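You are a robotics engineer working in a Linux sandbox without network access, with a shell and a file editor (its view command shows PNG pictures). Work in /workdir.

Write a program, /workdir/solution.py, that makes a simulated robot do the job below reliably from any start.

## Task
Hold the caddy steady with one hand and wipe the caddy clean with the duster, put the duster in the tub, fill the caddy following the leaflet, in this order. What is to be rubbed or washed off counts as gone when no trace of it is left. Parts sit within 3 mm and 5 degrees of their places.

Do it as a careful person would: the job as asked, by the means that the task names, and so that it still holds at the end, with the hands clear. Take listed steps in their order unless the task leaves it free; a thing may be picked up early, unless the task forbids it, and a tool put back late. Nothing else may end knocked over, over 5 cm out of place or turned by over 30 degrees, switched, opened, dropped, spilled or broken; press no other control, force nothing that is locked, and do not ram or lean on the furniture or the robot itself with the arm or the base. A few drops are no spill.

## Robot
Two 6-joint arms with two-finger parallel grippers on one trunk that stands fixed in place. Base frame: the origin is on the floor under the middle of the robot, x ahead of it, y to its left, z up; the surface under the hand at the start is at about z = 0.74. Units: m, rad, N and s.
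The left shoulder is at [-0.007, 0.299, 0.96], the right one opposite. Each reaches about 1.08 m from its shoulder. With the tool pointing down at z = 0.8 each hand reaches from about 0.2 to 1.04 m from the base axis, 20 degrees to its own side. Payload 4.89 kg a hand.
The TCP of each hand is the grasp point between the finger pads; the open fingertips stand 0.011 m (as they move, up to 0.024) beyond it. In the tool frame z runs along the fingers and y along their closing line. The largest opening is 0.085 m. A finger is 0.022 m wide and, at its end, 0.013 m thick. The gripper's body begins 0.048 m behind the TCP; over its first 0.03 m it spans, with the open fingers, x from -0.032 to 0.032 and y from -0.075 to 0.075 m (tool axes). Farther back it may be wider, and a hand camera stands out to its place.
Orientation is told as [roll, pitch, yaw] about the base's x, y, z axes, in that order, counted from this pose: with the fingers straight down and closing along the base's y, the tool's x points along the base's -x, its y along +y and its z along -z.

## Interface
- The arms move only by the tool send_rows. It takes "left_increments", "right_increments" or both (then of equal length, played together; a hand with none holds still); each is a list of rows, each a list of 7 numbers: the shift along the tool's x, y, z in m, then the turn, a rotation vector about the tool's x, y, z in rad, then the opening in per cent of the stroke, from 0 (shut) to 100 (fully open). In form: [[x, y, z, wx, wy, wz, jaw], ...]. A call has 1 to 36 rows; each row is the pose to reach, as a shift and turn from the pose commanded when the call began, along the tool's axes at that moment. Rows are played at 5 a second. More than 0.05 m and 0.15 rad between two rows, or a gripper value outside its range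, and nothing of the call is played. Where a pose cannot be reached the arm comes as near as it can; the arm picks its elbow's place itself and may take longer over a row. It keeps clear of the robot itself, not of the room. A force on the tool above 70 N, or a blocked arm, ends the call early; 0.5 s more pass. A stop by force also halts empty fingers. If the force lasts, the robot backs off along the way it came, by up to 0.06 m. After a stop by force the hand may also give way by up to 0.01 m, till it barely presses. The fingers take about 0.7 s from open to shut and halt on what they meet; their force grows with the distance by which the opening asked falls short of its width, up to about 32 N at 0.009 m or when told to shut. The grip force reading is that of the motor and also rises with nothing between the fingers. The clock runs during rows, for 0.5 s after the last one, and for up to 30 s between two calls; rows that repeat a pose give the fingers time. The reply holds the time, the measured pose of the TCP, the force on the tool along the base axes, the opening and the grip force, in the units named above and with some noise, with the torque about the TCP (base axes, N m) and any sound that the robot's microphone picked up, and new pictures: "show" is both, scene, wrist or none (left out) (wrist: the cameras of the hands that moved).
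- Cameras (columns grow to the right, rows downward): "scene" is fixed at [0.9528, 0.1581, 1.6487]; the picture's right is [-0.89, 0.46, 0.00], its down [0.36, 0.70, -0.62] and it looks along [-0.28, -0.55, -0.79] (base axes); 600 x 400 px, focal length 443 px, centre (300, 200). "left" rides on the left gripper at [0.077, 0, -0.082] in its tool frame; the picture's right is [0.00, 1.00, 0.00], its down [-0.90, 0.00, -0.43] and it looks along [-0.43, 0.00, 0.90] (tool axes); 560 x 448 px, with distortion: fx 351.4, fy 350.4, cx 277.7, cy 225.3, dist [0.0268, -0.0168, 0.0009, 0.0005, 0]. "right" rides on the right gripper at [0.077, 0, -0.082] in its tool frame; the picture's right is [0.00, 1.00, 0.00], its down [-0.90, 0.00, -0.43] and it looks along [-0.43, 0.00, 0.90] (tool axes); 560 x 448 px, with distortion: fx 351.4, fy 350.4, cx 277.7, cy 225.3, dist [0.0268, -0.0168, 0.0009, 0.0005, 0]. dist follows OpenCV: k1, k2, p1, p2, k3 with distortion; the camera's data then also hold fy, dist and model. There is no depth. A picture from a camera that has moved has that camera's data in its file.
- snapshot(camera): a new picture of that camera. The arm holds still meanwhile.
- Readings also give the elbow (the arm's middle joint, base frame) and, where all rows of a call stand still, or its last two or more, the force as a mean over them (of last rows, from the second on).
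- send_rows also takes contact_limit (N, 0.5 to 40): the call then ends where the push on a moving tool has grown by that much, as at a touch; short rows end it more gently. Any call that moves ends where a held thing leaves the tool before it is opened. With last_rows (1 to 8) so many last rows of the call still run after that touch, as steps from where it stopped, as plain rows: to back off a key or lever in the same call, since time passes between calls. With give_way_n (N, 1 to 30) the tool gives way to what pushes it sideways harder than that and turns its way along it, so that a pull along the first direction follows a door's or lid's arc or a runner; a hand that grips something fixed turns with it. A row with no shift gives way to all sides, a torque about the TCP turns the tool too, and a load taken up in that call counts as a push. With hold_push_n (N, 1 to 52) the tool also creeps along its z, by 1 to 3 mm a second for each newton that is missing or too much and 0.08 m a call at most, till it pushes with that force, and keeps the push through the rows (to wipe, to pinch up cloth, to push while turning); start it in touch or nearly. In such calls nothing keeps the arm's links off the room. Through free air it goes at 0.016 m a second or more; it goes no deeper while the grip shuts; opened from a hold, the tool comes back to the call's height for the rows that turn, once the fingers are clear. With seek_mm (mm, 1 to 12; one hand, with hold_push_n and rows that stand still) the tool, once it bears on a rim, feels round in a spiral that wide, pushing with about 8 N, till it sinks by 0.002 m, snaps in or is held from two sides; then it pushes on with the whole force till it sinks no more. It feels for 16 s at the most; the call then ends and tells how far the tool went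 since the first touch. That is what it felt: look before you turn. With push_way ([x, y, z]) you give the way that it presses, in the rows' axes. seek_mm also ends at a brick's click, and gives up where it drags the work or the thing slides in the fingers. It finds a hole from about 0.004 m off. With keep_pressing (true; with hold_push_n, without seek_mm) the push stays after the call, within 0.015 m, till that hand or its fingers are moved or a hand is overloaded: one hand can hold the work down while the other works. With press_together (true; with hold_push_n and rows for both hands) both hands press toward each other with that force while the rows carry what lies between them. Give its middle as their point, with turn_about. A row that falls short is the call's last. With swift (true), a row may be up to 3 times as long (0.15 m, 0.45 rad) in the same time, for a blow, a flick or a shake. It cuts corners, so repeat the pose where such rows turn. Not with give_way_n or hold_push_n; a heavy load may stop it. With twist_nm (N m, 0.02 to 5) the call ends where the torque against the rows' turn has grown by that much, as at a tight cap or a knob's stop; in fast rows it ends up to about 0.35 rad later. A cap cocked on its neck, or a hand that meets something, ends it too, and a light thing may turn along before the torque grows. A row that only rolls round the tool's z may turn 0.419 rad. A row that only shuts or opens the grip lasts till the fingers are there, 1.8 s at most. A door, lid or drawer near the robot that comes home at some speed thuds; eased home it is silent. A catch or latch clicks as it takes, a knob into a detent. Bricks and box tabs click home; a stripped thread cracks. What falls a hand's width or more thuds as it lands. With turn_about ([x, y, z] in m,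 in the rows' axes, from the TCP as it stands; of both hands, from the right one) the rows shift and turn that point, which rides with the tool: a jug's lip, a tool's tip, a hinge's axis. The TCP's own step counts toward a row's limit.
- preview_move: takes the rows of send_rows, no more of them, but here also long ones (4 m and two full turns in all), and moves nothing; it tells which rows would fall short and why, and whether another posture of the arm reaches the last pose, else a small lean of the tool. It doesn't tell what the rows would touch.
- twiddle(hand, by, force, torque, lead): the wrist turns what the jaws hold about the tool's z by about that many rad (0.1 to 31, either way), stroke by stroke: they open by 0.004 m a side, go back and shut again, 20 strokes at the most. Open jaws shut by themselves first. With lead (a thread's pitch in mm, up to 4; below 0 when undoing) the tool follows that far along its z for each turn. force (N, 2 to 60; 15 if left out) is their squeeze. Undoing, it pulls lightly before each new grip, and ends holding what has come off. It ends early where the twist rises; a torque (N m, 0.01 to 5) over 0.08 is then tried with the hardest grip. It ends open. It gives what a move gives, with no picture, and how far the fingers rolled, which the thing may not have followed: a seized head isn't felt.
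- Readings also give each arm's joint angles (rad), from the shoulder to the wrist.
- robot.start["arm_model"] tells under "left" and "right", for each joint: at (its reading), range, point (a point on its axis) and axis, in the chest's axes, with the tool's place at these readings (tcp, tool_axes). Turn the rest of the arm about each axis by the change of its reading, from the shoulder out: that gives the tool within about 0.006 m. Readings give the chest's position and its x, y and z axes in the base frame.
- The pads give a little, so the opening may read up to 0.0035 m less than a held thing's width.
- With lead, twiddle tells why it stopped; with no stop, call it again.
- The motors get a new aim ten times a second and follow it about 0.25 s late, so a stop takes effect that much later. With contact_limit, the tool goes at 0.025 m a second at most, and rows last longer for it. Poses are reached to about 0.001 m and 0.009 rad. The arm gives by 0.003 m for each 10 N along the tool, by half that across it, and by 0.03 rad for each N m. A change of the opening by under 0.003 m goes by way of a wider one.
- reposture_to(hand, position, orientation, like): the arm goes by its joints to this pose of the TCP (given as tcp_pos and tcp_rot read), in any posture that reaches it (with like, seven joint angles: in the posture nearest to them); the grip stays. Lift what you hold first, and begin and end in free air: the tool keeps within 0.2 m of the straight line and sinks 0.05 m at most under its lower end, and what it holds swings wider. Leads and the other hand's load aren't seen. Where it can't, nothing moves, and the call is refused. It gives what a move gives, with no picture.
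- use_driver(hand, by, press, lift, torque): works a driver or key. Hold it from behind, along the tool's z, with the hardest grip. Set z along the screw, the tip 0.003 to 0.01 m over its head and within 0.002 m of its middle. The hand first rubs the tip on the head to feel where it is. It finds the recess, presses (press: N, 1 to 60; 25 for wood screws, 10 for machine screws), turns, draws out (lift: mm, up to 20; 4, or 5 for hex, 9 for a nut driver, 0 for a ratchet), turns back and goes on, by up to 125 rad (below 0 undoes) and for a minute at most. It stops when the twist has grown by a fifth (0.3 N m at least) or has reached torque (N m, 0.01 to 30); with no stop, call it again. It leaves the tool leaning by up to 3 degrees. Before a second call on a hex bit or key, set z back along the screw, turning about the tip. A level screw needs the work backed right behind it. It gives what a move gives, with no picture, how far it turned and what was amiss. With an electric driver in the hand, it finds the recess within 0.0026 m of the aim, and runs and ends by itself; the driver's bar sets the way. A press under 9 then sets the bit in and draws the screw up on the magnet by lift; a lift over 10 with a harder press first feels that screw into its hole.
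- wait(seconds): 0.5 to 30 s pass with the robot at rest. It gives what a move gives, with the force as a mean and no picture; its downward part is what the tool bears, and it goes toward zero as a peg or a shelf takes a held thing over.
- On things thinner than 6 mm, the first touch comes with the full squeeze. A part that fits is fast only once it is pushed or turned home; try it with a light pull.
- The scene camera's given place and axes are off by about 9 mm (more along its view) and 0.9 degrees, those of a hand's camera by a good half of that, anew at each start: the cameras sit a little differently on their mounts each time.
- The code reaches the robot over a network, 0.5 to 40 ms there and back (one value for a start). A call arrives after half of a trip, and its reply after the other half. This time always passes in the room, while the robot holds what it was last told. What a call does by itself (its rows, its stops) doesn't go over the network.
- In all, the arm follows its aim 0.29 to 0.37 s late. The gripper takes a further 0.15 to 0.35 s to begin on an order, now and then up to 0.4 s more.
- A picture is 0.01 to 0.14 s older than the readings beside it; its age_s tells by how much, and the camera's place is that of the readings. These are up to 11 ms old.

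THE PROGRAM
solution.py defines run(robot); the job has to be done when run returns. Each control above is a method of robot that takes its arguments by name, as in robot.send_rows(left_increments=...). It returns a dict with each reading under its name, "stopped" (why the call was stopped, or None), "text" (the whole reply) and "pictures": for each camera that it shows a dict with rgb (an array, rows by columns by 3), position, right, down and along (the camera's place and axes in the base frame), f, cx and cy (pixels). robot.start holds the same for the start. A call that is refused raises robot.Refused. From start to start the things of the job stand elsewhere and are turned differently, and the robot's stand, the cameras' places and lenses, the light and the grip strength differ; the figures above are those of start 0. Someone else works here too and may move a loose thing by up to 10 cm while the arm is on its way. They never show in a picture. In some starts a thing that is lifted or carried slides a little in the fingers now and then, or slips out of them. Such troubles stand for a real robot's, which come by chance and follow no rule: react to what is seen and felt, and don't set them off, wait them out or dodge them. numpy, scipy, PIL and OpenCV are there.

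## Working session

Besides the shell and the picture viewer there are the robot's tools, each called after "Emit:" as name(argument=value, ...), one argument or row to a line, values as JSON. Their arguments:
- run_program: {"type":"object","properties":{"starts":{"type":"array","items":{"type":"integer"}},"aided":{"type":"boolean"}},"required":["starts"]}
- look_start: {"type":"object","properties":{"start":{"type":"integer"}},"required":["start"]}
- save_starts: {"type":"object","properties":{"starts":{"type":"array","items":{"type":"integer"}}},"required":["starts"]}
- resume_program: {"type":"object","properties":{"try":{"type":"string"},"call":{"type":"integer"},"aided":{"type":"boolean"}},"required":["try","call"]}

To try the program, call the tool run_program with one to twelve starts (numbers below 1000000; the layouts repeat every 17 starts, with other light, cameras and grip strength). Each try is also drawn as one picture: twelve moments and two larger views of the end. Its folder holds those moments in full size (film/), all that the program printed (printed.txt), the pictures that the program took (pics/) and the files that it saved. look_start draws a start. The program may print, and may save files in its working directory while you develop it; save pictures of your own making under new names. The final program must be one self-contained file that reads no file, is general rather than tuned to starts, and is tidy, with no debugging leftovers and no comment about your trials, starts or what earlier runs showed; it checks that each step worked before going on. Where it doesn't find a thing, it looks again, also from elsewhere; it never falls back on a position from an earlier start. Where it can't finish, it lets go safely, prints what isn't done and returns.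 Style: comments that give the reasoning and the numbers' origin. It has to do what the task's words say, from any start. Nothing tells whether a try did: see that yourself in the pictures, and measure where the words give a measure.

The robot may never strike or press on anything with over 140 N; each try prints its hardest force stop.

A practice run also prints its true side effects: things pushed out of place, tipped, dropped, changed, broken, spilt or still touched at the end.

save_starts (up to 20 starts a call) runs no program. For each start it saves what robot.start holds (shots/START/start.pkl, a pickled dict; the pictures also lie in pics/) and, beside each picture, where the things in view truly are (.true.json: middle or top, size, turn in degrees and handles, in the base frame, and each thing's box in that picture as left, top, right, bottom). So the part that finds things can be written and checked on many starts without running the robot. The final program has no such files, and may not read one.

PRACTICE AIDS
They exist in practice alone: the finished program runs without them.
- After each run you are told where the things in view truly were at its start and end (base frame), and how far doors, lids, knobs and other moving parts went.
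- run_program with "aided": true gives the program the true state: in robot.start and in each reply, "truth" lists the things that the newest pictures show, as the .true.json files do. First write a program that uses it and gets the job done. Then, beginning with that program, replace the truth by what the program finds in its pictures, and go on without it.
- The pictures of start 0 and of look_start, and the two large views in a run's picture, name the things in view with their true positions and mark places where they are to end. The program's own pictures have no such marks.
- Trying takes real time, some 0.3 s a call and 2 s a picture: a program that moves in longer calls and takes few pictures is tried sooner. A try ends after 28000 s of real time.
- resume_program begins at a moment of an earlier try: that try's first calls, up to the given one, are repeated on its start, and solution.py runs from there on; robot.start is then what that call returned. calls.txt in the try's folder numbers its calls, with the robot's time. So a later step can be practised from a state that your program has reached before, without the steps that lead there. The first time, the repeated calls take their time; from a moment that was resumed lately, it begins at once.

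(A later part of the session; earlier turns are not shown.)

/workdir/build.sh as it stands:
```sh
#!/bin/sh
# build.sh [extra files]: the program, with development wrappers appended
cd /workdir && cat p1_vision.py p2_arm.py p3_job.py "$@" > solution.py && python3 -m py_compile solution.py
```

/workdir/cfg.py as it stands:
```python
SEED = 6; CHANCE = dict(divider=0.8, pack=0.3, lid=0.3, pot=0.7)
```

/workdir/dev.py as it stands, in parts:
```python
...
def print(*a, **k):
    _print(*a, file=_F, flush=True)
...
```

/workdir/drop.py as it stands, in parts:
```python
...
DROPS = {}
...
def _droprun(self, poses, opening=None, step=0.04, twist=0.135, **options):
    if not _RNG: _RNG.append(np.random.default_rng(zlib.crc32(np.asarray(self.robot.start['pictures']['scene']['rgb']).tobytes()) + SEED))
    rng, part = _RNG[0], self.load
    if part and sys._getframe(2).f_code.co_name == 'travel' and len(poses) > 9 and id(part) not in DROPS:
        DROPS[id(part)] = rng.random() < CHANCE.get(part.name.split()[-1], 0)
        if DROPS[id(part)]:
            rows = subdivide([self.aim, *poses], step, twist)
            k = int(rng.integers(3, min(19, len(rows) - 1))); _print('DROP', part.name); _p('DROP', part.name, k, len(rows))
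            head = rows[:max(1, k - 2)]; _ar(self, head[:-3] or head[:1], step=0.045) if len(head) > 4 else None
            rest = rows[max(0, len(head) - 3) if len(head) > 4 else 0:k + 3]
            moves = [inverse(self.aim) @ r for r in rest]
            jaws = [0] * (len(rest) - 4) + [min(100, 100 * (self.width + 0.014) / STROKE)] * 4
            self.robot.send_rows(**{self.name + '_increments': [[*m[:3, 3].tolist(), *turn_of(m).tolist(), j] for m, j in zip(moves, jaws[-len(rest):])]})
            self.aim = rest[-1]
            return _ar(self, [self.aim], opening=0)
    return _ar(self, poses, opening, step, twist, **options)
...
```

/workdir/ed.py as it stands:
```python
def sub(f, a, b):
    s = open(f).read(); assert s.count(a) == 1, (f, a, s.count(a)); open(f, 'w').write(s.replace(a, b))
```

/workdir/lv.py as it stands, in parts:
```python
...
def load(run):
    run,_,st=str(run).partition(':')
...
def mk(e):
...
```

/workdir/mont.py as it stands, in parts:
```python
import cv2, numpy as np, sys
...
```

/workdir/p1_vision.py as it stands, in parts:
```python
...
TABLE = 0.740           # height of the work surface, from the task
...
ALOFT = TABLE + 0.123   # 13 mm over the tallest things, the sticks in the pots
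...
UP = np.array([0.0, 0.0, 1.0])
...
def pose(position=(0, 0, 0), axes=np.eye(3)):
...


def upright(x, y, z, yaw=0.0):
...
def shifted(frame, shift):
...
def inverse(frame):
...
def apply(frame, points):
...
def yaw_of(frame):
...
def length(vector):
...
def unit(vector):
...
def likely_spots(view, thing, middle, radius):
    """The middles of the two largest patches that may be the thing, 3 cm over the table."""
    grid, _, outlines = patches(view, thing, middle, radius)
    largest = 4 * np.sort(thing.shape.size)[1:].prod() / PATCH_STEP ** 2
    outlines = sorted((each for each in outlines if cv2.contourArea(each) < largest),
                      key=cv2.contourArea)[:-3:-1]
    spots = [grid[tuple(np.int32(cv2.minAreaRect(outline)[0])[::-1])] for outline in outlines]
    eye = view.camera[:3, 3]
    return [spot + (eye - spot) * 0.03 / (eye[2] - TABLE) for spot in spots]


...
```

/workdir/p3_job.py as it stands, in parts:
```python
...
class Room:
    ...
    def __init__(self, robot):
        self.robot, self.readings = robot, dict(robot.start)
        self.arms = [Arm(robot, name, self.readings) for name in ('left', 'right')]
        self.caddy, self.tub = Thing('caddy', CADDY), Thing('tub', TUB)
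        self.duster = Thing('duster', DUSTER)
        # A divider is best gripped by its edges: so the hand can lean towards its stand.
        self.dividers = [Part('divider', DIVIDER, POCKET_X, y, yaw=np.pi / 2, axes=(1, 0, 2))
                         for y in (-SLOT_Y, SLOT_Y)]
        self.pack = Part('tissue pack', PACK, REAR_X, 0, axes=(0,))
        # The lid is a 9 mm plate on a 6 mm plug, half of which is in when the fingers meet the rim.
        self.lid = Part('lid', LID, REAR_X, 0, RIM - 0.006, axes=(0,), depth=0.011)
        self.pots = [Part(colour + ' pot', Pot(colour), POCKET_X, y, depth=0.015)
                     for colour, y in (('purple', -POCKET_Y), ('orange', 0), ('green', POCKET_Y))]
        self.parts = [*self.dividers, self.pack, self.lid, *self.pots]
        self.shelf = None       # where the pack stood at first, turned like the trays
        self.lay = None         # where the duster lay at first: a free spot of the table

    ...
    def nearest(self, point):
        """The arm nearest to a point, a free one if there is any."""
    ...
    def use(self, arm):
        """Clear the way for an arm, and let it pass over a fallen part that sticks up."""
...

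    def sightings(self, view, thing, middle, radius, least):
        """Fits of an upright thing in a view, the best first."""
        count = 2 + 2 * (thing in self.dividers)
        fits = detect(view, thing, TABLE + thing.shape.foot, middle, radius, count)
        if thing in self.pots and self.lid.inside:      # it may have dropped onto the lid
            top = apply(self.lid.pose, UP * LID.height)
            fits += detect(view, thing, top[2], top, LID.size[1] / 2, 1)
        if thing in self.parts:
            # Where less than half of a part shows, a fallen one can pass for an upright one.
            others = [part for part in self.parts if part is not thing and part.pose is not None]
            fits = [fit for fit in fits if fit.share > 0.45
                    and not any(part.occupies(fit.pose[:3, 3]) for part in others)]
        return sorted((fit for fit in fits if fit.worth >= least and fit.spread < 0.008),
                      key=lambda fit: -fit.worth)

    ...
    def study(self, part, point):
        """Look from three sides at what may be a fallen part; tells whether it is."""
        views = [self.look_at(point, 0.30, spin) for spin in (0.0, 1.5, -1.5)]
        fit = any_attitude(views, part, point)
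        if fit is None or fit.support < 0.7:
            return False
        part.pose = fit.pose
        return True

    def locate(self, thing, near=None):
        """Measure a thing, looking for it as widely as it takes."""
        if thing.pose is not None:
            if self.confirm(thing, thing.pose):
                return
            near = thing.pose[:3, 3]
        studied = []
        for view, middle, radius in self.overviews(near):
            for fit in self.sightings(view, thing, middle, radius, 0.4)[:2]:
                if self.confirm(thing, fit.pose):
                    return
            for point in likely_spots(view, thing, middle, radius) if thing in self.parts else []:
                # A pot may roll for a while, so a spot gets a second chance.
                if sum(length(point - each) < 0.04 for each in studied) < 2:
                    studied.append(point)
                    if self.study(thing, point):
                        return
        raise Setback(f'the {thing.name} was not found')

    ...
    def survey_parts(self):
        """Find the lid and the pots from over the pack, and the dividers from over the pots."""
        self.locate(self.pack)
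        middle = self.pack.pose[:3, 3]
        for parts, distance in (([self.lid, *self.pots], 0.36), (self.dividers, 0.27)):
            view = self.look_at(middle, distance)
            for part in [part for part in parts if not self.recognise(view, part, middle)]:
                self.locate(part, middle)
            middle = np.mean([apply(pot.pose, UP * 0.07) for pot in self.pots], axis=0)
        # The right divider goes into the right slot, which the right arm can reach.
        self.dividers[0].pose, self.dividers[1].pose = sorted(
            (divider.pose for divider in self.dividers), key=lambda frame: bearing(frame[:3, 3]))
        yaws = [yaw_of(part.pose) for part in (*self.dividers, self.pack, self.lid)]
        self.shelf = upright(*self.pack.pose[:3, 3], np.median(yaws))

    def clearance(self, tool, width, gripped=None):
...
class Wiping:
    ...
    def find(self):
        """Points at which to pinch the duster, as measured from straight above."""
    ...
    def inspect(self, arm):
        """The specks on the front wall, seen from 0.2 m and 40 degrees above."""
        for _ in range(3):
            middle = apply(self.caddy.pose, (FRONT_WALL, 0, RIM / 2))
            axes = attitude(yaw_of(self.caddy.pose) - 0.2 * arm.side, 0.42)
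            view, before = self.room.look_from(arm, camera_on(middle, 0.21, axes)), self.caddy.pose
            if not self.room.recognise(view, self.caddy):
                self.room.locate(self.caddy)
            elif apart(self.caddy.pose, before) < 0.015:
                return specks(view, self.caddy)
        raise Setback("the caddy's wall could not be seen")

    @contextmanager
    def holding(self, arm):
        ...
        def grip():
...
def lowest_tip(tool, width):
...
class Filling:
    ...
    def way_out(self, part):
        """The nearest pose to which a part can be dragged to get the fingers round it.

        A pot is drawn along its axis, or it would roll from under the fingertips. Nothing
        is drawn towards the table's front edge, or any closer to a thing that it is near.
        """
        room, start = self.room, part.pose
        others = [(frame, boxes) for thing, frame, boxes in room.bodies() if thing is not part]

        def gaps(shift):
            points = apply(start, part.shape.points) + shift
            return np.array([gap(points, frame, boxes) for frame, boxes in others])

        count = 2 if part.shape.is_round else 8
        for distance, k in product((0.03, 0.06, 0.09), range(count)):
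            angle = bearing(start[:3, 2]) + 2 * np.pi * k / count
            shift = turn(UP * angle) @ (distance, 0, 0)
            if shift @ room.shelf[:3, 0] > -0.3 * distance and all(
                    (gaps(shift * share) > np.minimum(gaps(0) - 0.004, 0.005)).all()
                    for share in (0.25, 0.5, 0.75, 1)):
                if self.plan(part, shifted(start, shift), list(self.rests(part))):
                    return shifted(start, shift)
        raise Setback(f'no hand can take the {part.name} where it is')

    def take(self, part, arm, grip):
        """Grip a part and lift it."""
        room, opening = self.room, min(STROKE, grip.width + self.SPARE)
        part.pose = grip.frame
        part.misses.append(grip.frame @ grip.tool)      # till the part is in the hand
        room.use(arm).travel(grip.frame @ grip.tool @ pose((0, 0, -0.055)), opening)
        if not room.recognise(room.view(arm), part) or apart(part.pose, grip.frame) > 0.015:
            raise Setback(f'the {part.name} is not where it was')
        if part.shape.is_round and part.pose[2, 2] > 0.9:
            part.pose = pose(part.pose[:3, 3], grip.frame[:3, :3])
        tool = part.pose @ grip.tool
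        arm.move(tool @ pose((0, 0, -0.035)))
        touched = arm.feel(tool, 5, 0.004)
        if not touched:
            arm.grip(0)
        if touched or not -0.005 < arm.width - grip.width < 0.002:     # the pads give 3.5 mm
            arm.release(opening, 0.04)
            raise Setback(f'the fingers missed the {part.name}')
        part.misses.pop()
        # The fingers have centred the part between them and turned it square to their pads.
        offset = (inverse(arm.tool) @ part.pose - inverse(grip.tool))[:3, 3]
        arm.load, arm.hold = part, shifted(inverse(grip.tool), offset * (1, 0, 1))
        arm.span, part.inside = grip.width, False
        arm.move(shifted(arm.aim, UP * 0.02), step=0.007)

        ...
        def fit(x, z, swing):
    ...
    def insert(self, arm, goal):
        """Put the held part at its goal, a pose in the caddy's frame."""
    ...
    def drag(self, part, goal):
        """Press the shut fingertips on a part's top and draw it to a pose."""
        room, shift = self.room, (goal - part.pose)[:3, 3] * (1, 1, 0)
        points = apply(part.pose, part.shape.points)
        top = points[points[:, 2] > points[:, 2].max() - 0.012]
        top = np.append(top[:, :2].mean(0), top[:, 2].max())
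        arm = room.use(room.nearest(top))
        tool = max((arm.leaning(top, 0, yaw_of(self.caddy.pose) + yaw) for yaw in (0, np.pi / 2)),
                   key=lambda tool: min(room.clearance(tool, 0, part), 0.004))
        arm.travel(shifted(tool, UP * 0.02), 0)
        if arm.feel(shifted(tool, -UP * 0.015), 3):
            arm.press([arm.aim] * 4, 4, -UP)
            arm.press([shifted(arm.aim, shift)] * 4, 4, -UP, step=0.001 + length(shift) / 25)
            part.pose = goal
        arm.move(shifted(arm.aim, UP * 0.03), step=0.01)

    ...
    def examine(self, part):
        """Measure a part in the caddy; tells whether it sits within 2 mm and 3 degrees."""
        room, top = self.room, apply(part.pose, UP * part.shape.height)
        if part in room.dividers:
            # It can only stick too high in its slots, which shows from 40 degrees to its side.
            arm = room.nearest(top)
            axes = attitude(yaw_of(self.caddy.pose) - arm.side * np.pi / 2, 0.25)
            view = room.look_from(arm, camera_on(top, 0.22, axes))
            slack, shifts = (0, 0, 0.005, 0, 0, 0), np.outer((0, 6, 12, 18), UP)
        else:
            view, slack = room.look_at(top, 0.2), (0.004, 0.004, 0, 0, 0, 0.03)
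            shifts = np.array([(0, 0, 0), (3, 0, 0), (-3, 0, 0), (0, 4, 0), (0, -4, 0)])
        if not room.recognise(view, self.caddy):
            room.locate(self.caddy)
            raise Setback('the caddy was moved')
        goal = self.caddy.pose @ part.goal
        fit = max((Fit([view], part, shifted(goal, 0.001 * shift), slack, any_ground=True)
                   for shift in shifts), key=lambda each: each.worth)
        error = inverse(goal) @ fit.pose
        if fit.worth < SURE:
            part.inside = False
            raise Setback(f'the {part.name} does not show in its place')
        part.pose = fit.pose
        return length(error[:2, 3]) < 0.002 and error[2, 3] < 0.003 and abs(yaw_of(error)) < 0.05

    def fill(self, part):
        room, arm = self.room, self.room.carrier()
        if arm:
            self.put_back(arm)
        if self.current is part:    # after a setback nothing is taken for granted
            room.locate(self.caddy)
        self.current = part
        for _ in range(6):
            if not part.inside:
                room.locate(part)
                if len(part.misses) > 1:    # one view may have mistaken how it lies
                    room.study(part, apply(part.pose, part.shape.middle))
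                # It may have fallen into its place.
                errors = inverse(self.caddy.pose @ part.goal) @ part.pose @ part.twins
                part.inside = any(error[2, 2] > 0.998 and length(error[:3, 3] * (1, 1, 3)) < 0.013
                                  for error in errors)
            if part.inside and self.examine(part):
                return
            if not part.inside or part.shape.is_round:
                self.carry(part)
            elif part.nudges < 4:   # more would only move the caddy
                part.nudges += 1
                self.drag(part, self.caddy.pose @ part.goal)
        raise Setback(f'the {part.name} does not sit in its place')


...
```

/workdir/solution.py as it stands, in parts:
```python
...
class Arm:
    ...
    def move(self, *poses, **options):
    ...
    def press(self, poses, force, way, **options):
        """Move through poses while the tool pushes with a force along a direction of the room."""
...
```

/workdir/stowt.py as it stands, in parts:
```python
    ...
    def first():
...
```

View /workdir/my/a.png

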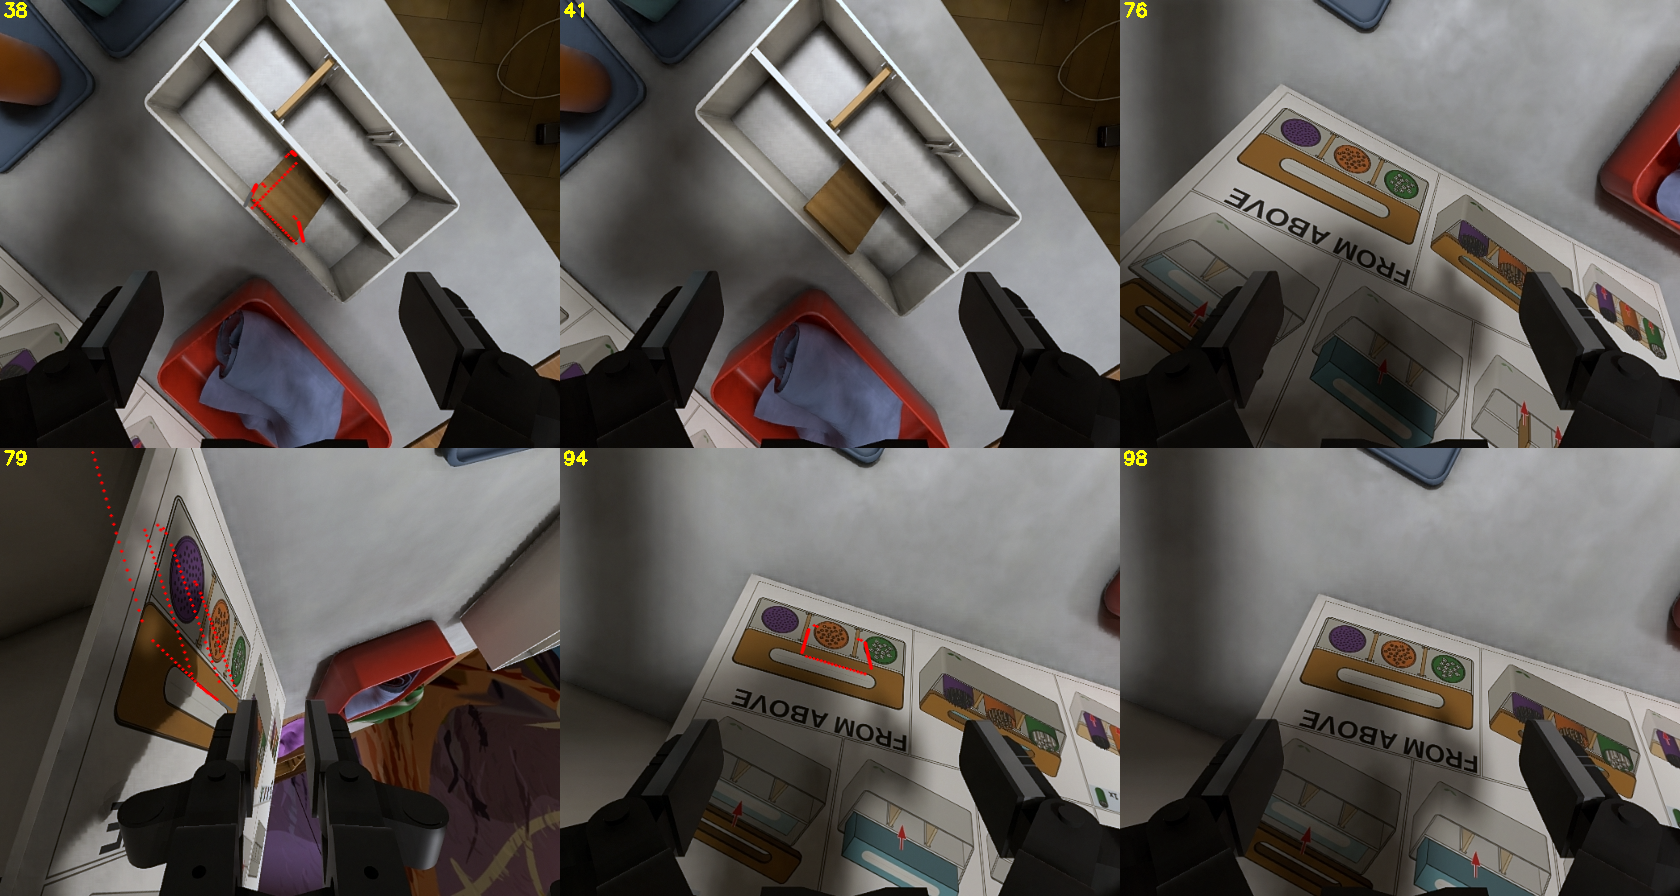

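```bash
cd /workdir; for s in 52 67; do echo "=== $s"; grep -v "<genexpr>" runs/035_start$s/log.txt | sed -n '/DROP divider/,/Not done: step divider/p' | cut -c1-215 | sed 's/^\[ *\([0-9.]*\) *[0-9]*s c\([0-9]*\)\]/\1/' | grep -E "STUDY|plan|feel|grip|Setback|drag|way_out|DROP|take|set_down" | head -64; done
```

```text
=== 52
191.1 DROP divider 8 20
Setback: the divider slipped out of the right hand
237.3 STUDY 32 divider [ 0.934 -0.014  0.77 ] (array([ 0.928, -0.011,  0.779]), array([0.43, 0.36, 0.83]), np.float64(0.98)) [([0.965, 0.008, 0.783], 4), ([0.929, -0.01, 0.778], 34)]
237.3   plan divider None
237.3   plan divider None
269.3   plan purple pot left w51 lean 12>12 tip [ 2.  0. 80.] to (728.2 448.9 740.0 | 0.0 0.0 0.7) False
269.3 take purple pot left 
287.2   feel False err [ 0.5 -0.8 -0.3] F [0.9, 0.1, 0.9]
289.1   grip 0 0.051 34.9
290.4 set_down left 
290.4 DROP purple pot 6 23
Setback: the purple pot slipped out of the left hand
300.6   plan divider left w56 lean 12>12 tip [ 2.  0. 60.] to (722.9 185.2 743.5 | 0.0 0.0 -88.2) True
300.6 take divider left 
Setback: the divider is not where it was
339.1 STUDY 43 divider [ 0.904 -0.007  0.77 ] (array([ 0.909, -0.003,  0.757]), array([-0.77, -0.62, -0.14]), np.float64(1.0)) [([0.962, 0.008, 0.783], 0), ([0.91, -0.002, 0.756], 82)]
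339.1   plan divider None
339.1   plan divider right w56 lean 20>10 tip [ 2. -1. 65.] to (813.3 -35.3 813.5 | 0.7 -90.0 0.0) False
339.1 take divider right 
Setback: the right arm was stopped: out of reach
413.3 STUDY 49 divider [ 0.909 -0.003  0.757] (array([ 0.909, -0.002,  0.756]), array([-0.77, -0.62, -0.14]), np.float64(0.99)) [([0.962, 0.008, 0.783], 0), ([0.91, -0.002, 0.756], 82)]
413.3   plan divider None
413.3   plan divider left w56 lean 20>10 tip [-2.  1. 65.] to (813.3 -35.3 813.5 | 179.3 90.0 0.0) False
413.3 take divider left 
462.0   feel False err [-0.1  1.4  1.1] F [0.3, 0.6, 0.1]
464.3   grip 0 0.0001 25.5
466.0   grip 0.07050000000000001 0.0707 0.1
Setback: the fingers missed the divider
519.8 STUDY 56 divider [ 0.912 -0.016  0.77 ] (array([ 0.917, -0.02 ,  0.757]), array([-0.62, -0.77, -0.13]), np.float64(0.97)) [([0.965, 0.007, 0.783], 0), ([0.918, -0.019, 0.756], 83)]
546.0 STUDY 59 divider [ 0.917 -0.02   0.757] (array([ 0.917, -0.02 ,  0.757]), array([0.62, 0.78, 0.12]), np.float64(1.0)) [([0.965, 0.007, 0.783], 0), ([0.918, -0.019, 0.756], 83)]
546.0   plan divider None
546.0   plan divider right w56 lean 12>1 tip [-0. -2.  9.] to (737.3 -36.2 813.5 | -0.7 90.0 0.0) False
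546.0 take divider right 
586.5   feel False err [-0.3  0.9 -0.1] F [0.1, 0.1, -0.1]
588.6   grip 0 0.0 28.1
590.9   grip 0.07050000000000001 0.071 0.1
Setback: the fingers missed the divider
633.8 STUDY 66 divider [ 0.954 -0.009  0.77 ] (array([ 0.93 , -0.033,  0.757]), array([-0.4 , -0.91, -0.09]), np.float64(0.98)) [([0.974, 0.005, 0.783], 0), ([0.931, -0.032, 0.756], 85)]
656.9 STUDY 69 divider [ 0.93  -0.033  0.757] (array([ 0.93 , -0.033,  0.757]), array([0.4 , 0.91, 0.08]), np.float64(1.0)) [([0.974, 0.005, 0.783], 0), ([0.931, -0.032, 0.756], 85)]
656.9   plan divider None
656.9   plan divider right w56 lean 14>2 tip [-2.  2. 38.] to (813.3 -35.3 813.5 | 0.7 -90.0 0.0) False
656.9 take divider right 
694.3   feel False err [ 0.3  0.5 -1. ] F [0.2, -0.6, 0.2]
696.4   grip 0 0.057 34.8
697.7 set_down right 
713.3   feel True err [ 0.2 -1.   5.2] F [-0.2, 1.2, 0.0]
714.6   grip 0.07050000000000001 0.0704 0.0
733.0 STUDY 74 divider [ 0.774 -0.036  0.813] (array([ 0.774, -0.036,  0.814]), array([-1.  , -0.01, -0.02]), np.float64(0.98)) [([0.976, 0.004, 0.783], 0), ([0.775, -0.035, 0.813], 90)]
733.0   plan divider left w56 lean 48>43 tip [ 6. -0. 62.] to (722.8 185.2 743.5 | 0.0 0.0 91.9) True
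733.0 take divider left 
756.5   feel False err [0.3 0.7 0.8] F [-0.4, -0.2, 0.1]
758.4   grip 0 0.0001 28.7
760.1   grip 0.07050000000000001 0.0712 0.0
Setback: the fingers missed the divider
793.5 STUDY 81 divider [ 0.83  -0.051  0.77 ] (array([ 0.838, -0.054,  0.769]), array([-0.53, -0.73, -0.42]), np.float64(1.0)) [([0.976, 0.004, 0.783], 0), ([0.838, -0.054, 0.769], 65)]
816.8 STUDY 84 divider [ 0.838 -0.054  0.769] (array([ 0.838, -0.054,  0.769]), array([0.53, 0.73, 0.42]), np.float64(0.97)) [([0.976, 0.004, 0.783], 0), ([0.838, -0.054, 0.769], 65)]
816.8   plan divider None
816.8   plan divider None
851.1   plan green pot left w51 lean 27>27 tip [ 4.  0. 81.] to (726.4 597.3 740.0 | 0.0 0.0 0.7) False
851.1 take green pot left 
870.3   feel False err [-1.3  1.1  0.3] F [0.2, 0.4, -0.1]
872.2   grip 0 0.0508 35.2
873.5 set_down left 
873.5 DROP green pot 7 34
=== 67
186.5 DROP divider 4 20
Setback: the divider slipped out of the right hand
215.6 STUDY 32 divider [ 0.604 -0.721  0.77 ] (array([ 0.607, -0.716,  0.779]), array([-0.37,  0.44,  0.82]), np.float64(0.95)) [([0.691, -0.679, 0.783], 0), ([0.607, -0.716, 0.777], 35)]
215.6   plan divider None
215.6   plan divider None
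249.9   plan green pot right w51 lean 21>21 tip [ 3.  0. 81.] to (935.0 -89.8 740.0 | 0.0 0.0 -43.3) False
249.9 take green pot right 
259.9   feel False err [ 0.   0.1 -0.4] F [-0.1, 0.4, -0.3]
261.9   grip 0 0.0506 30.3
263.3 set_down right 
263.3 DROP green pot 15 31
Setback: the green pot slipped out of the right hand
277.9   plan divider right w5 lean 35>0 tip [  0. -20.  60.] to (638.9 -330.9 743.5 | 0.0 0.0 35.6) True
277.9 take divider right 
291.3   feel False err [-0.5 -0.8 -0.1] F [-0.2, -0.1, 0.2]
292.6   grip 0 0.0047 28.1
309.7   feel False err [-1.6 -0.9  0.8] F [-0.8, -0.1, -1.0]
314.4   feel True err [ 0.1  0.5 14.3] F [-0.9, -0.3, 0.8]
317.6   feel True err [ 0.1  0.2 14.2] F [-0.1, -0.4, 1.3]
320.7   feel True err [ 0.8 -0.4 14.2] F [0.7, 0.1, 0.8]
323.8   feel True err [-0.   0.5 14.1] F [-0.3, 0.0, 1.3]
327.0   feel True err [ 0.3  0.2 14. ] F [0.7, -0.3, 1.5]
330.1   feel True err [-0.8  0.1 14.5] F [-1.6, 0.2, 1.7]
334.1   feel True err [-0.  -0.4 13.5] F [0.7, -1.1, 1.5]
338.3   feel True err [ 0.   0.5 14.4] F [-1.2, 0.5, 1.7]
342.5   feel False err [ 0.8 -0.6  0.4] F [0.2, -0.7, 0.9]
345.8   feel False err [-0.5  0.1  0.2] F [1.2, -1.4, 1.7]
347.1   grip 0.012 0.0122 0.0
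357.8   plan divider right w56 lean 0>0 tip [ 0.  0. 60.] to (698.9 -288.6 743.5 | 0.0 0.0 35.6) True
357.8 take divider right 
366.7   feel False err [ 0.5  0.8 -0.2] F [-0.3, 0.6, -0.1]
368.9   grip 0 0.0566 30.5
370.2 DROP divider 11 23
Setback: the divider slipped out of the right hand
399.9 STUDY 48 divider [ 0.777 -0.455  0.77 ] (array([ 0.79 , -0.454,  0.743]), array([ 0.06, -1.  ,  0.01]), np.float64(1.0)) [([0.79, -0.454, 0.742], 90), ([0.639, -0.331, 0.782], 0)]
399.9   plan divider right w56 lean 42>47 tip [-5. -0. 63.] to (699.3 -288.6 743.5 | 0.0 0.0 -144.4) True
399.9 take divider right 
416.9   feel False err [1.1 0.8 0.9] F [-0.6, -0.1, 0.2]
418.9   grip 0 0.0566 30.7
Setback: the divider slipped out of the right hand
448.6   plan divider None
448.6   plan divider None
498.0 STUDY 57 green pot [ 0.712 -0.465  0.77 ] (array([ 0.714, -0.461,  0.765]), array([-0.36, -0.93, -0.01]), np.float64(0.85)) [([0.712, -0.465, 0.765], 90)]
498.0   plan green pot None
498.0 way_out divider
498.0 drag divider 
530.4   feel False err [-0.5 -1.3 -0.7] F [0.9, -0.4, 0.7]
554.4 STUDY 62 divider [ 0.677 -0.303  0.77 ] (array([ 0.675, -0.308,  0.764]), array([ 0.79,  0.61, -0.05]), np.float64(0.88)) [([0.675, -0.307, 0.762], 90), ([0.639, -0.331, 0.782], 0)]
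554.4   plan divider None
554.4   plan divider None
554.4 way_out divider
554.4 drag divider 
593.9   feel True err [ 0.7  0.5 13.9] F [1.4, -1.4, 1.0]
622.1 STUDY 67 divider [ 0.684 -0.314  0.77 ] (array([ 0.669, -0.327,  0.821]), array([-0.76, -0.65, -0.06]), np.float64(0.77)) [([0.676, -0.323, 0.762], 90), ([0.641, -0.349, 0.782], 0)]
622.1   plan divider None
622.1   plan divider right w76 lean 3>1 tip [-1. 20. 38.] to (539.0 -615.2 813.5 | -72.4 -90.0 0.0) False
622.1 take divider right 
658.6   feel False err [-0.  -0.8  1. ] F [0.1, 0.2, -0.3]
660.7   grip 0 0.0 22.0
663.0   grip 0.085 0.0849 0.1
Setback: the fingers missed the divider
671.0   plan divider None
671.0   plan divider None
703.5   plan green pot None
```

```bash
cd /workdir; echo "=== 70"; grep -v "<genexpr>" runs/035_start70/log.txt | sed -n '/DROP orange/,/no hand/p' | cut -c1-215 | sed 's/^\[ *\([0-9.]*\) *[0-9]*s c\([0-9]*\)\]/\1/' | tail -14; echo "=== 69"; grep -v "<genexpr>" runs/035_start69/log.txt | sed -n '/DROP purple/,/DROP orange/p' | cut -c1-215 | sed 's/^\[ *\([0-9.]*\) *[0-9]*s c\([0-9]*\)\]/\1/' | grep -E "STUDY|plan|feel|grip|Setback|drag|way_out|DROP|take|set_down|truth|hold|check|fit.*fit purple" | head -70
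```

```text
=== 70
543.1   plan orange pot None
543.1 way_out orange pot
543.1 drag orange pot 
576.4   reply send_rows stopped in row 11 (left hand): the force on the tool changed by as much as was asked; the commanded pose now l []
579.0   feel True err [ 0.2  1.1 12.2] F [1.1, 0.2, 0.7]
580.5   press (111.4 -13.3 50.2 | 0.2 -0.2 -90.1) w 0.0 F [0.4, -0.4, 3.7] [0.2, -0.1, 0.4]
585.3   press (116.5 46.1 49.9 | 0.1 -0.2 -90.0) w 0.0 F [-1.4, -1.9, 2.3] [-0.2, 0.6, 1.4]
586.8 locate orange pot
586.8 confirm orange pot 
591.5   fit v66 recognise orange pot (845.6 223.5 764.6 | 91.9 -40.6 160.9) d (2.2 -4.1 -1.5 | 0.5 -0.5 0.0) sup 0.75 sh 1.00 col 0.88 w 0.75 sp 0.70
591.5   plan orange pot None
591.5   plan orange pot None
591.5 way_out orange pot
Setback: no hand can take the orange pot where it is
=== 69
785.7 DROP purple pot 12 15
Setback: the purple pot slipped out of the right hand
Setback: the purple pot does not show in its place
Setback: the purple pot does not show in its place
Setback: the purple pot does not show in its place
Setback: the purple pot does not show in its place
835.3   check purple pot False [ 3.4  9.1 -0. ]
835.3   plan purple pot left w51 lean 0>0 tip [ 0.  0. 80.] to (725.5 148.6 743.5 | 0.0 0.0 2.1) True
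835.3 take purple pot left 
845.9   feel False err [ 0.7 -0.7 -0.7] F [0.3, 0.0, 0.6]
847.7   grip 0 0.0508 26.3
850.9   truth toothpick pot off [ 1. -0.  5.] yaw -89.0 tilt 0
850.9   fit v107 fit purple pot (726.0 149.8 864.9 | 0.1 -0.0 2.1) d (0.8 -0.5 1.6 | -0.0 -0.2 0.0) sup 0.94 sh 0.93 col 0.45 w 0.80 sp 0.33
850.9   hold (0.6 -0.5 98.9 | 180.0 0.2 180.0) True
854.5   feel False err [0.2 0.2 0.1] F [-0.3, 0.1, -1.7]
855.5   truth toothpick pot off [-1.  1.  4.] yaw -88.0 tilt 0
855.5   fit v108 fit purple pot (725.5 149.1 833.7 | 0.1 0.1 2.5) d (-0.4 0.1 -0.5 | 0.0 0.1 -0.0) sup 0.98 sh 0.93 col 0.44 w 0.82 sp 0.32
855.5   hold (0.9 -0.4 99.3 | 180.0 0.2 180.0) True
859.5   feel False err [ 0.1 -0.3  0.2] F [0.6, 0.5, -1.2]
863.5   feel False err [ 0.4 -0.3 -0.1] F [0.3, 0.4, -0.4]
867.1   grip 0.057999999999999996 0.0581 0.1
870.9   check purple pot True [-0.4  0.5 -0. ]
873.8   plan orange pot left w51 lean 3>3 tip [ 0.  0. 80.] to (722.6 222.8 743.5 | 0.0 0.0 2.2) True
873.8 take orange pot left 
882.9   feel False err [ 0.3  0.1 -0.3] F [-0.3, -0.5, 0.2]
884.7   grip 0 0.0505 25.8
885.9 DROP orange pot 8 14
```

```bash
cd /workdir; echo "=== 70"; grep -v "<genexpr>" runs/035_start70/log.txt | sed -n '/DROP orange/,/way_out/p' | cut -c1-215 | sed 's/^\[ *\([0-9.]*\) *[0-9]*s c\([0-9]*\)\]/\1/' | grep -E "STUDY|plan"; echo "=== 69"; grep -v "<genexpr>" runs/035_start69/log.txt | sed -n '/DROP purple/,/does not show/p' | cut -c1-215 | sed 's/^\[ *\([0-9.]*\) *[0-9]*s c\([0-9]*\)\]/\1/' | head -30; grep "examine purple\|<genexpr> purple" runs/035_start69/log.txt | cut -c1-200| tail -32 | head -12; python3 lv.py 35:70 "[62,63,66]" 3 1
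```

```text
=== 70
543.1 STUDY 63 orange pot [0.846 0.217 0.77 ] (array([0.846, 0.212, 0.766]), array([ 0.31,  0.95, -0.01]), np.float64(0.84)) [([0.848, 0.217, 0.766], 90)]
543.1   plan orange pot None
543.1   plan orange pot None
=== 69
785.7 DROP purple pot 12 15
Setback: the purple pot slipped out of the right hand
791.7 locate caddy
791.7 confirm caddy 
802.2   fit v91 recognise caddy (754.0 223.8 740.0 | 0.0 0.0 2.2) d (0.5 0.2 0.0 | 0.0 0.0 0.0) sup 0.77 sh 0.39 col 1.00 w 0.77 sp 0.19
802.2   fit v91 stayed caddy (754.0 223.9 740.0 | 0.0 0.0 2.1) d (0.0 0.1 0.0 | 0.0 0.0 -0.0) sup 0.96 sh 0.39 col 1.00 w 0.96 sp 0.16
802.2 locate purple pot
802.2 confirm purple pot 
804.7   fit v92 recognise purple pot (729.3 152.1 864.9 | 0.2 0.1 2.1) d (3.3 4.0 -0.0 | -0.0 0.0 0.1) sup 0.09 sh 1.00 col 0.04 w 0.04 sp 0.38
804.7   fit v92 recognise purple pot (729.4 151.6 862.4 | 0.2 0.1 2.1) d (3.4 3.4 -2.5 | -0.0 0.0 0.0) sup 0.11 sh 1.00 col 0.04 w 0.05 sp 3.87
804.7   sight v92 purple pot (728.3 158.6 745.0 | 0.0 0.0 2.5) 0.68
807.9   fit v93 recognise caddy (753.6 223.9 740.0 | 0.0 0.0 2.2) d (-0.4 -0.0 0.0 | 0.0 0.0 0.0) sup 0.79 sh 0.42 col 0.94 w 0.79 sp 0.10
807.9   fit v93 stayed caddy (753.6 223.9 740.0 | 0.0 0.0 2.2) d (0.1 -0.0 0.0 | 0.0 0.0 -0.0) sup 0.97 sh 0.42 col 0.93 w 0.97 sp 0.10
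Setback: the purple pot does not show in its place
[ 807.9 1183s c337]   fit v93 <genexpr> purple pot (724.7 147.9 743.5 | 0.0 0.0 2.2) d (-1.1 -0.6 0.0 | 0.0 0.0 -0.0) sup 0.43 sh 0.87 col 0.13 w 0.23 sp 0.18
[ 807.9 1183s c337]   fit v93 <genexpr> purple pot (730.3 148.7 743.5 | 0.0 0.0 2.1) d (1.5 0.1 0.0 | 0.0 0.0 -0.0) sup 0.47 sh 1.00 col 0.12 w 0.24 sp 0.16
[ 807.9 1183s c337]   fit v93 <genexpr> purple pot (720.6 148.7 743.5 | 0.0 0.0 2.2) d (-2.3 0.2 0.0 | 0.0 0.0 0.0) sup 0.56 sh 0.76 col 0.10 w 0.28 sp 0.17
[ 807.9 1183s c337]   fit v93 <genexpr> purple pot (727.2 153.4 743.5 | 0.0 0.0 2.2) d (1.4 0.8 0.0 | 0.0 0.0 -0.0) sup 0.44 sh 0.95 col 0.26 w 0.29 sp 0.17
[ 807.9 1183s c337]   fit v93 <genexpr> purple pot (724.5 142.5 743.5 | 0.0 0.0 2.2) d (-1.4 -2.0 0.0 | 0.0 0.0 -0.0) sup 0.44 sh 0.84 col 0.05 w 0.19 sp 0.18
[ 814.6 1193s c343]   fit v96 <genexpr> purple pot (723.8 150.0 743.5 | 0.0 0.0 2.2) d (-1.8 1.2 0.0 | 0.0 0.0 0.0) sup 0.46 sh 0.84 col 0.11 w 0.23 sp 0.17
[ 814.6 1193s c343]   fit v96 <genexpr> purple pot (730.3 149.0 743.5 | 0.0 0.0 2.2) d (1.6 0.1 0.0 | 0.0 0.0 0.0) sup 0.48 sh 1.00 col 0.12 w 0.25 sp 0.15
[ 814.6 1193s c343]   fit v96 <genexpr> purple pot (720.2 148.6 743.5 | 0.0 0.0 2.2) d (-2.5 -0.2 0.0 | 0.0 0.0 -0.0) sup 0.53 sh 0.76 col 0.10 w 0.26 sp 0.16
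[ 814.6 1193s c343]   fit v96 <genexpr> purple pot (727.2 155.6 743.5 | 0.0 0.0 2.2) d (1.6 2.6 0.0 | 0.0 0.0 -0.0) sup 0.49 sh 0.94 col 0.41 w 0.39 sp 0.17
[ 814.6 1193s c343]   fit v96 <genexpr> purple pot (723.7 143.3 743.5 | 0.0 0.0 2.2) d (-2.0 -1.5 0.0 | 0.0 0.0 0.0) sup 0.50 sh 0.81 col 0.07 w 0.23 sp 0.16
[ 821.4 1204s c349]   fit v99 <genexpr> purple pot (725.2 148.8 743.5 | 0.0 0.0 2.2) d (-0.4 0.2 0.0 | 0.0 0.0 -0.0) sup 0.55 sh 0.89 col 0.13 w 0.29 sp 0.15
[ 821.4 1204s c349]   fit v99 <genexpr> purple pot (729.5 148.8 743.5 | 0.0 0.0 2.2) d (0.9 0.1 0.0 | 0.0 0.0 0.0) sup 0.42 sh 0.98 col 0.11 w 0.21 sp 0.17
```

View /workdir/my/a.png

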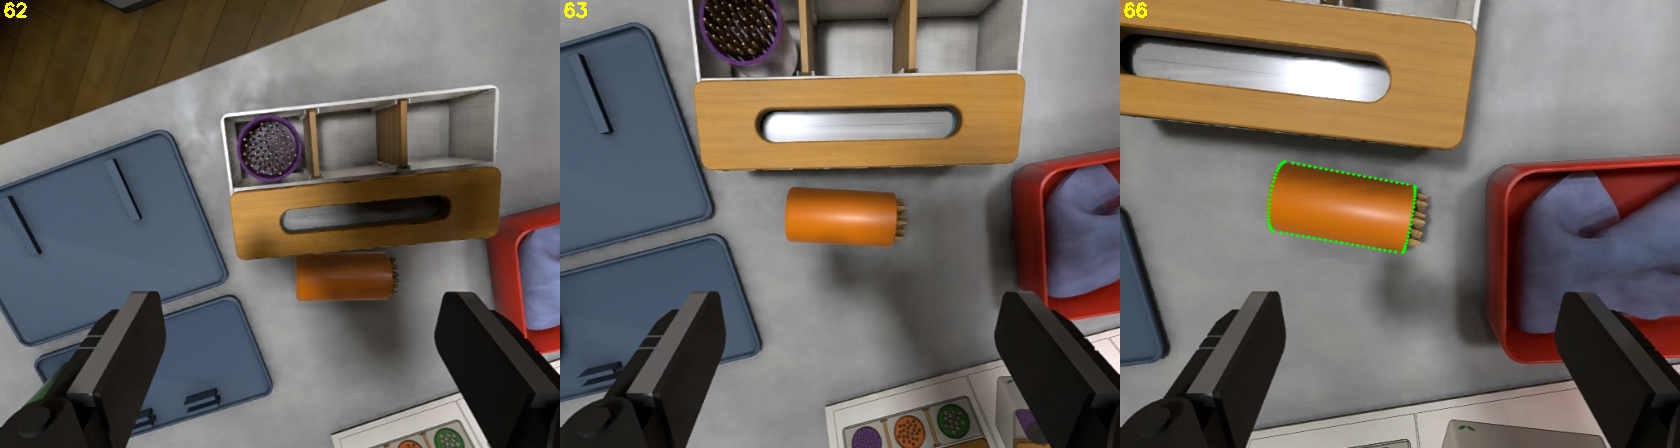

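```bash
cd /workdir; python3 - <<'EOF'
import json,glob,numpy as np
for s in range(17):
    fs=glob.glob(f'shots/{s}/pics/*.true.json') or glob.glob(f'shots/{s}/*.true.json')
    th={}
    for f in fs:
        d=json.load(open(f)); d=d if isinstance(d,list) else d.get('things',d.get('truth'))
        for t in d: th.setdefault(t['name'],[]).append(t)
    if s==0: print({k:v[0] for k,v in th.items() if 'leaf' in k or 'stand' in k or 'card' in k}, list(th))
    dv=np.unique([t['centre'] for t in th.get('pocket divider',[])],axis=0)
    if not len(dv): print(s,'no div'); continue
    yaw=np.radians(th['pocket divider'][0]['yaw']+90); X=np.array([np.cos(yaw),np.sin(yaw)]); Y=np.array([-X[1],X[0]])
    out=[]
    for k,v in th.items():
        p=v[0].get('centre') or v[0].get('top')
        if p is not None and (np.array(p[:2])-dv.mean(0)[:2])@X>0.03: out.append((k,round((np.array(p[:2])-dv.mean(0)[:2])@X,3),round((np.array(p[:2])-dv.mean(0)[:2])@Y,3),v[0].get('size')))
    print(s,len(dv),out)
EOF
```

```text
{} ['caddy', 'duster', 'duster tub', 'pocket divider', 'tissue pack', 'slotted lid', 'sugar pot', 'stirrer pot', 'toothpick pot', 'tissue tray', 'pot tray']
0 2 []
1 2 []
2 2 []
3 2 []
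4 2 []
5 2 []
6 2 []
7 2 []
8 2 []
9 2 []
10 2 []
11 2 []
12 2 []
13 2 []
14 2 []
15 2 []
16 2 []
```

```bash
cd /workdir; cat > t24.py <<'EOF'
from lv import *
def back(v,px,z=TABLE):
    d=v.camera[:3,:3]@np.r_[(np.array(px)-v.centre)/v.focal,1]; return v.camera[:3,3]+d*(z-v.camera[2,3])/d[2]
for run,n,pxs,D in (('35:68',94,[(192,127),(558,214)],upright(0.654,-0.7035,TABLE,np.radians(-46))),('35:70',63,[(265,407),(460,375)],upright(0.953,-0.035,TABLE,0)),('35:70',62,[(332,437),(470,395)],upright(0.953,-0.035,TABLE,0))):
    v=mk(load(run)[n])
    for p in pxs: print(run,back(v,p).round(3),apply(inverse(D),back(v,p)).round(3))
D=upright(0.654,-0.7035,TABLE,np.radians(-46))
for p in ((0.883,-0.658,0.8),(0.887,-0.703,0.745),(0.858,-0.687,0.8),(0.872,-0.726,0.8)): print(apply(inverse(D),p).round(3))
EOF
python3 t24.py
```

```text
35:68 [ 0.809 -0.76   0.74 ] [0.148 0.072 0.   ]
35:68 [ 1.007 -0.438  0.74 ] [0.054 0.439 0.   ]
35:70 [1.066 0.138 0.74 ] [0.113 0.173 0.   ]
35:70 [1.08  0.362 0.74 ] [0.127 0.397 0.   ]
35:70 [1.072 0.14  0.74 ] [0.119 0.175 0.   ]
35:70 [1.067 0.325 0.74 ] [0.114 0.36  0.   ]
[0.126 0.196 0.06 ]
[0.161 0.168 0.005]
[0.13  0.158 0.06 ]
[0.168 0.141 0.06 ]
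```

```bash
cd /workdir; cat > /tmp/e.py <<'EOF'
import sys; sys.path.insert(0, '/workdir')
from ed import sub
V, J = 'p1_vision.py', 'p3_job.py'
# the leaflet
sub(V, '''    """The middles of the two largest patches that may be the thing, 3 cm over the table."""''',
 '''    """The middles, 3 cm over the table, of patches that may be the thing, the largest first."""''')
sub(V, '''                      key=cv2.contourArea)[:-3:-1]''', '''                      key=cv2.contourArea, reverse=True)''')
sub(J, '''        self.lay = None         # where the duster''', '''        self.stand = None       # where the dividers stood at first, turned likewise
        self.lay = None         # where the duster''')
sub(J, '''    def sightings(self, view, thing, middle, radius, least):''', '''    def short_of_leaflet(self, point):
        """The leaflet stands some 12 cm behind the dividers, and its drawings look like parts."""
        return self.stand is None or apply(inverse(self.stand), point)[0] < 0.10

    def sightings(self, view, thing, middle, radius, least):''')
sub(J, '''            fits = [fit for fit in fits if fit.share > 0.45
''', '''            fits = [fit for fit in fits
                    if fit.share > 0.45 and self.short_of_leaflet(fit.pose[:3, 3])
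''')
sub(J, '''        if fit is None or fit.support < 0.7:
''', '''        if fit is None or fit.support < 0.7 or not self.short_of_leaflet(fit.pose[:3, 3]):
''')
sub(J, '''            for point in likely_spots(view, thing, middle, radius) if thing in self.parts else []:
''', '''            spots = likely_spots(view, thing, middle, radius) if thing in self.parts else []
            for point in list(filter(self.short_of_leaflet, spots))[:2]:
''')
sub(J, '''        yaws = [yaw_of(part.pose) for part in (*self.dividers, self.pack, self.lid)]
        self.shelf = upright(*self.pack.pose[:3, 3], np.median(yaws))
''', '''        yaw = np.median([yaw_of(part.pose) for part in (*self.dividers, self.pack, self.lid)])
        self.shelf = upright(*self.pack.pose[:3, 3], yaw)
        self.stand = upright(*np.mean([part.pose[:3, 3] for part in self.dividers], axis=0), yaw)
''')
# a pot that fell into its pocket off the middle
sub(J, '''            shifts = np.array([(0, 0, 0), (3, 0, 0), (-3, 0, 0), (0, 4, 0), (0, -4, 0)])
''', '''            seen = 1000 * (part.pose - self.caddy.pose @ part.goal)[:3, 3] * (1, 1, 0)
            shifts = seen + [(0, 0, 0), (3, 0, 0), (-3, 0, 0), (0, 4, 0), (0, -4, 0)]
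''')
# rolling
sub(J, '''        A pot is drawn along its axis, or it would roll from under the fingertips. Nothing
        is drawn towards the table's front edge, or any closer to a thing that it is near.
''', '''        A pot is either drawn along its axis or rolled across it. Nothing is moved
        towards the table's front edge, or any closer to a thing that it is near.
''')
sub(J, '''        count = 2 if part.shape.is_round else 8''', '''        count = 4 if part.shape.is_round else 8''')
sub(J, '''        """Press the shut fingertips on a part's top and draw it to a pose."""
        room, shift = self.room, (goal - part.pose)[:3, 3] * (1, 1, 0)
''', '''        """Press the shut fingertips on a part's top and draw it towards a pose."""
        room = self.room
        stroke = shift = (goal - part.pose)[:3, 3] * (1, 1, 0)
''')
sub(J, '''        arm = room.use(room.nearest(top))
''', '''        if part.shape.is_round and abs(unit(shift) @ part.pose[:3, 2]) < 0.5:
            # A pot rolls half as far as the fingertips go, and must stay under their 22 mm.
            shift = 0.018 * unit(shift)
            top, stroke = top - shift / 2, 2 * shift
        arm = room.use(room.nearest(top))
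''')
sub(J, '''            arm.press([shifted(arm.aim, shift)] * 4, 4, -UP, step=0.001 + length(shift) / 25)
            part.pose = goal
''', '''            arm.press([shifted(arm.aim, stroke)] * 4, 4, -UP, step=0.001 + length(stroke) / 25)
            part.pose = shifted(part.pose, shift)
''')
# a deeper grip on a part that lies flat
sub(J, '''        tool = part.pose @ grip.tool
        arm.move(tool @ pose((0, 0, -0.035)))
''', '''        tool = part.pose @ grip.tool
        if lowest_tip(tool, grip.width) < apply(part.pose, part.shape.corners)[:, 2].min() + 0.002:
            # On a flat part the pads only catch if the tips, which advance as they shut, brush
            # the ground; 2 mm of the arm's give are 7 N.
            tool = shifted(tool, -UP * 0.002)
        arm.move(tool @ pose((0, 0, -0.035)))
''')
# pots lost on a detour
sub(J, '''            room.locate(self.caddy)
        self.current = part
''', '''            room.locate(self.caddy)
            for pot in room.pots:   # one may have slipped while it was moved out of the way
                if pot is not part and pot.pose[2, 3] > ALOFT - 0.01:
                    room.locate(pot)
        self.current = part
''')
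sub(J, '''                if len(part.misses) > 1:    # one view may have mistaken how it lies
''', '''                if len(part.misses) > 1 and part.pose[2, 2] > 0.99:     # it may only seem upright
''')
EOF
python3 /tmp/e.py; ./build.sh; awk 'length>100' solution.py; grep -n "lowest_tip" solution.py
```

```text
1427:def lowest_tip(tool, width):
1468:                rise = max(0, ground + 0.0005 - lowest_tip(frame @ tool, width))
1513:            fall = max(0, floor - lowest_tip(end, grip.width))
1585:        if lowest_tip(tool, grip.width) < apply(part.pose, part.shape.corners)[:, 2].min() + 0.002:
1653:        lowest = max(0.0, TABLE + RIM + 0.001 - lowest_tip(tool(0), arm.width))
```

```bash
cd /workdir; cat > /tmp/e.py <<'EOF'
import sys; sys.path.insert(0, '/workdir')
from ed import sub
J = 'p3_job.py'
sub(J, '''        if lowest_tip(tool, grip.width) < apply(part.pose, part.shape.corners)[:, 2].min() + 0.002:
            # On a flat part the pads only catch if the tips, which advance as they shut, brush
            # the ground; 2 mm of the arm's give are 7 N.
''', '''        ground = apply(part.pose, part.shape.corners)[:, 2].min()
        if part in room.dividers and lowest_tip(tool, grip.width) < ground + 0.002:
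            # The pads only catch one that lies flat if the tips, which advance as they shut,
            # brush the ground. The arm gives by 2 mm under 7 N.
''')
sub('drop.py', "and id(part) not in DROPS:", "and id(part) not in DROPS and sys._getframe(3).f_code.co_name == 'insert':")
EOF
python3 /tmp/e.py
cat > skip2.py <<'EOF'

_job = job
def job(room, wiping, filling):
    s = _job(room, wiping, filling)
    def lay(): room.locate(room.tub); room.lay = wiping.find()[0]
    return s[:1] + [('lay', lay)] + s[2:-5]
PATIENCE = 1150
EOF
./build.sh dev.py skip2.py drop.py cfg.py; awk 'length>100' p?_*.py
```

```text
(no output)
```

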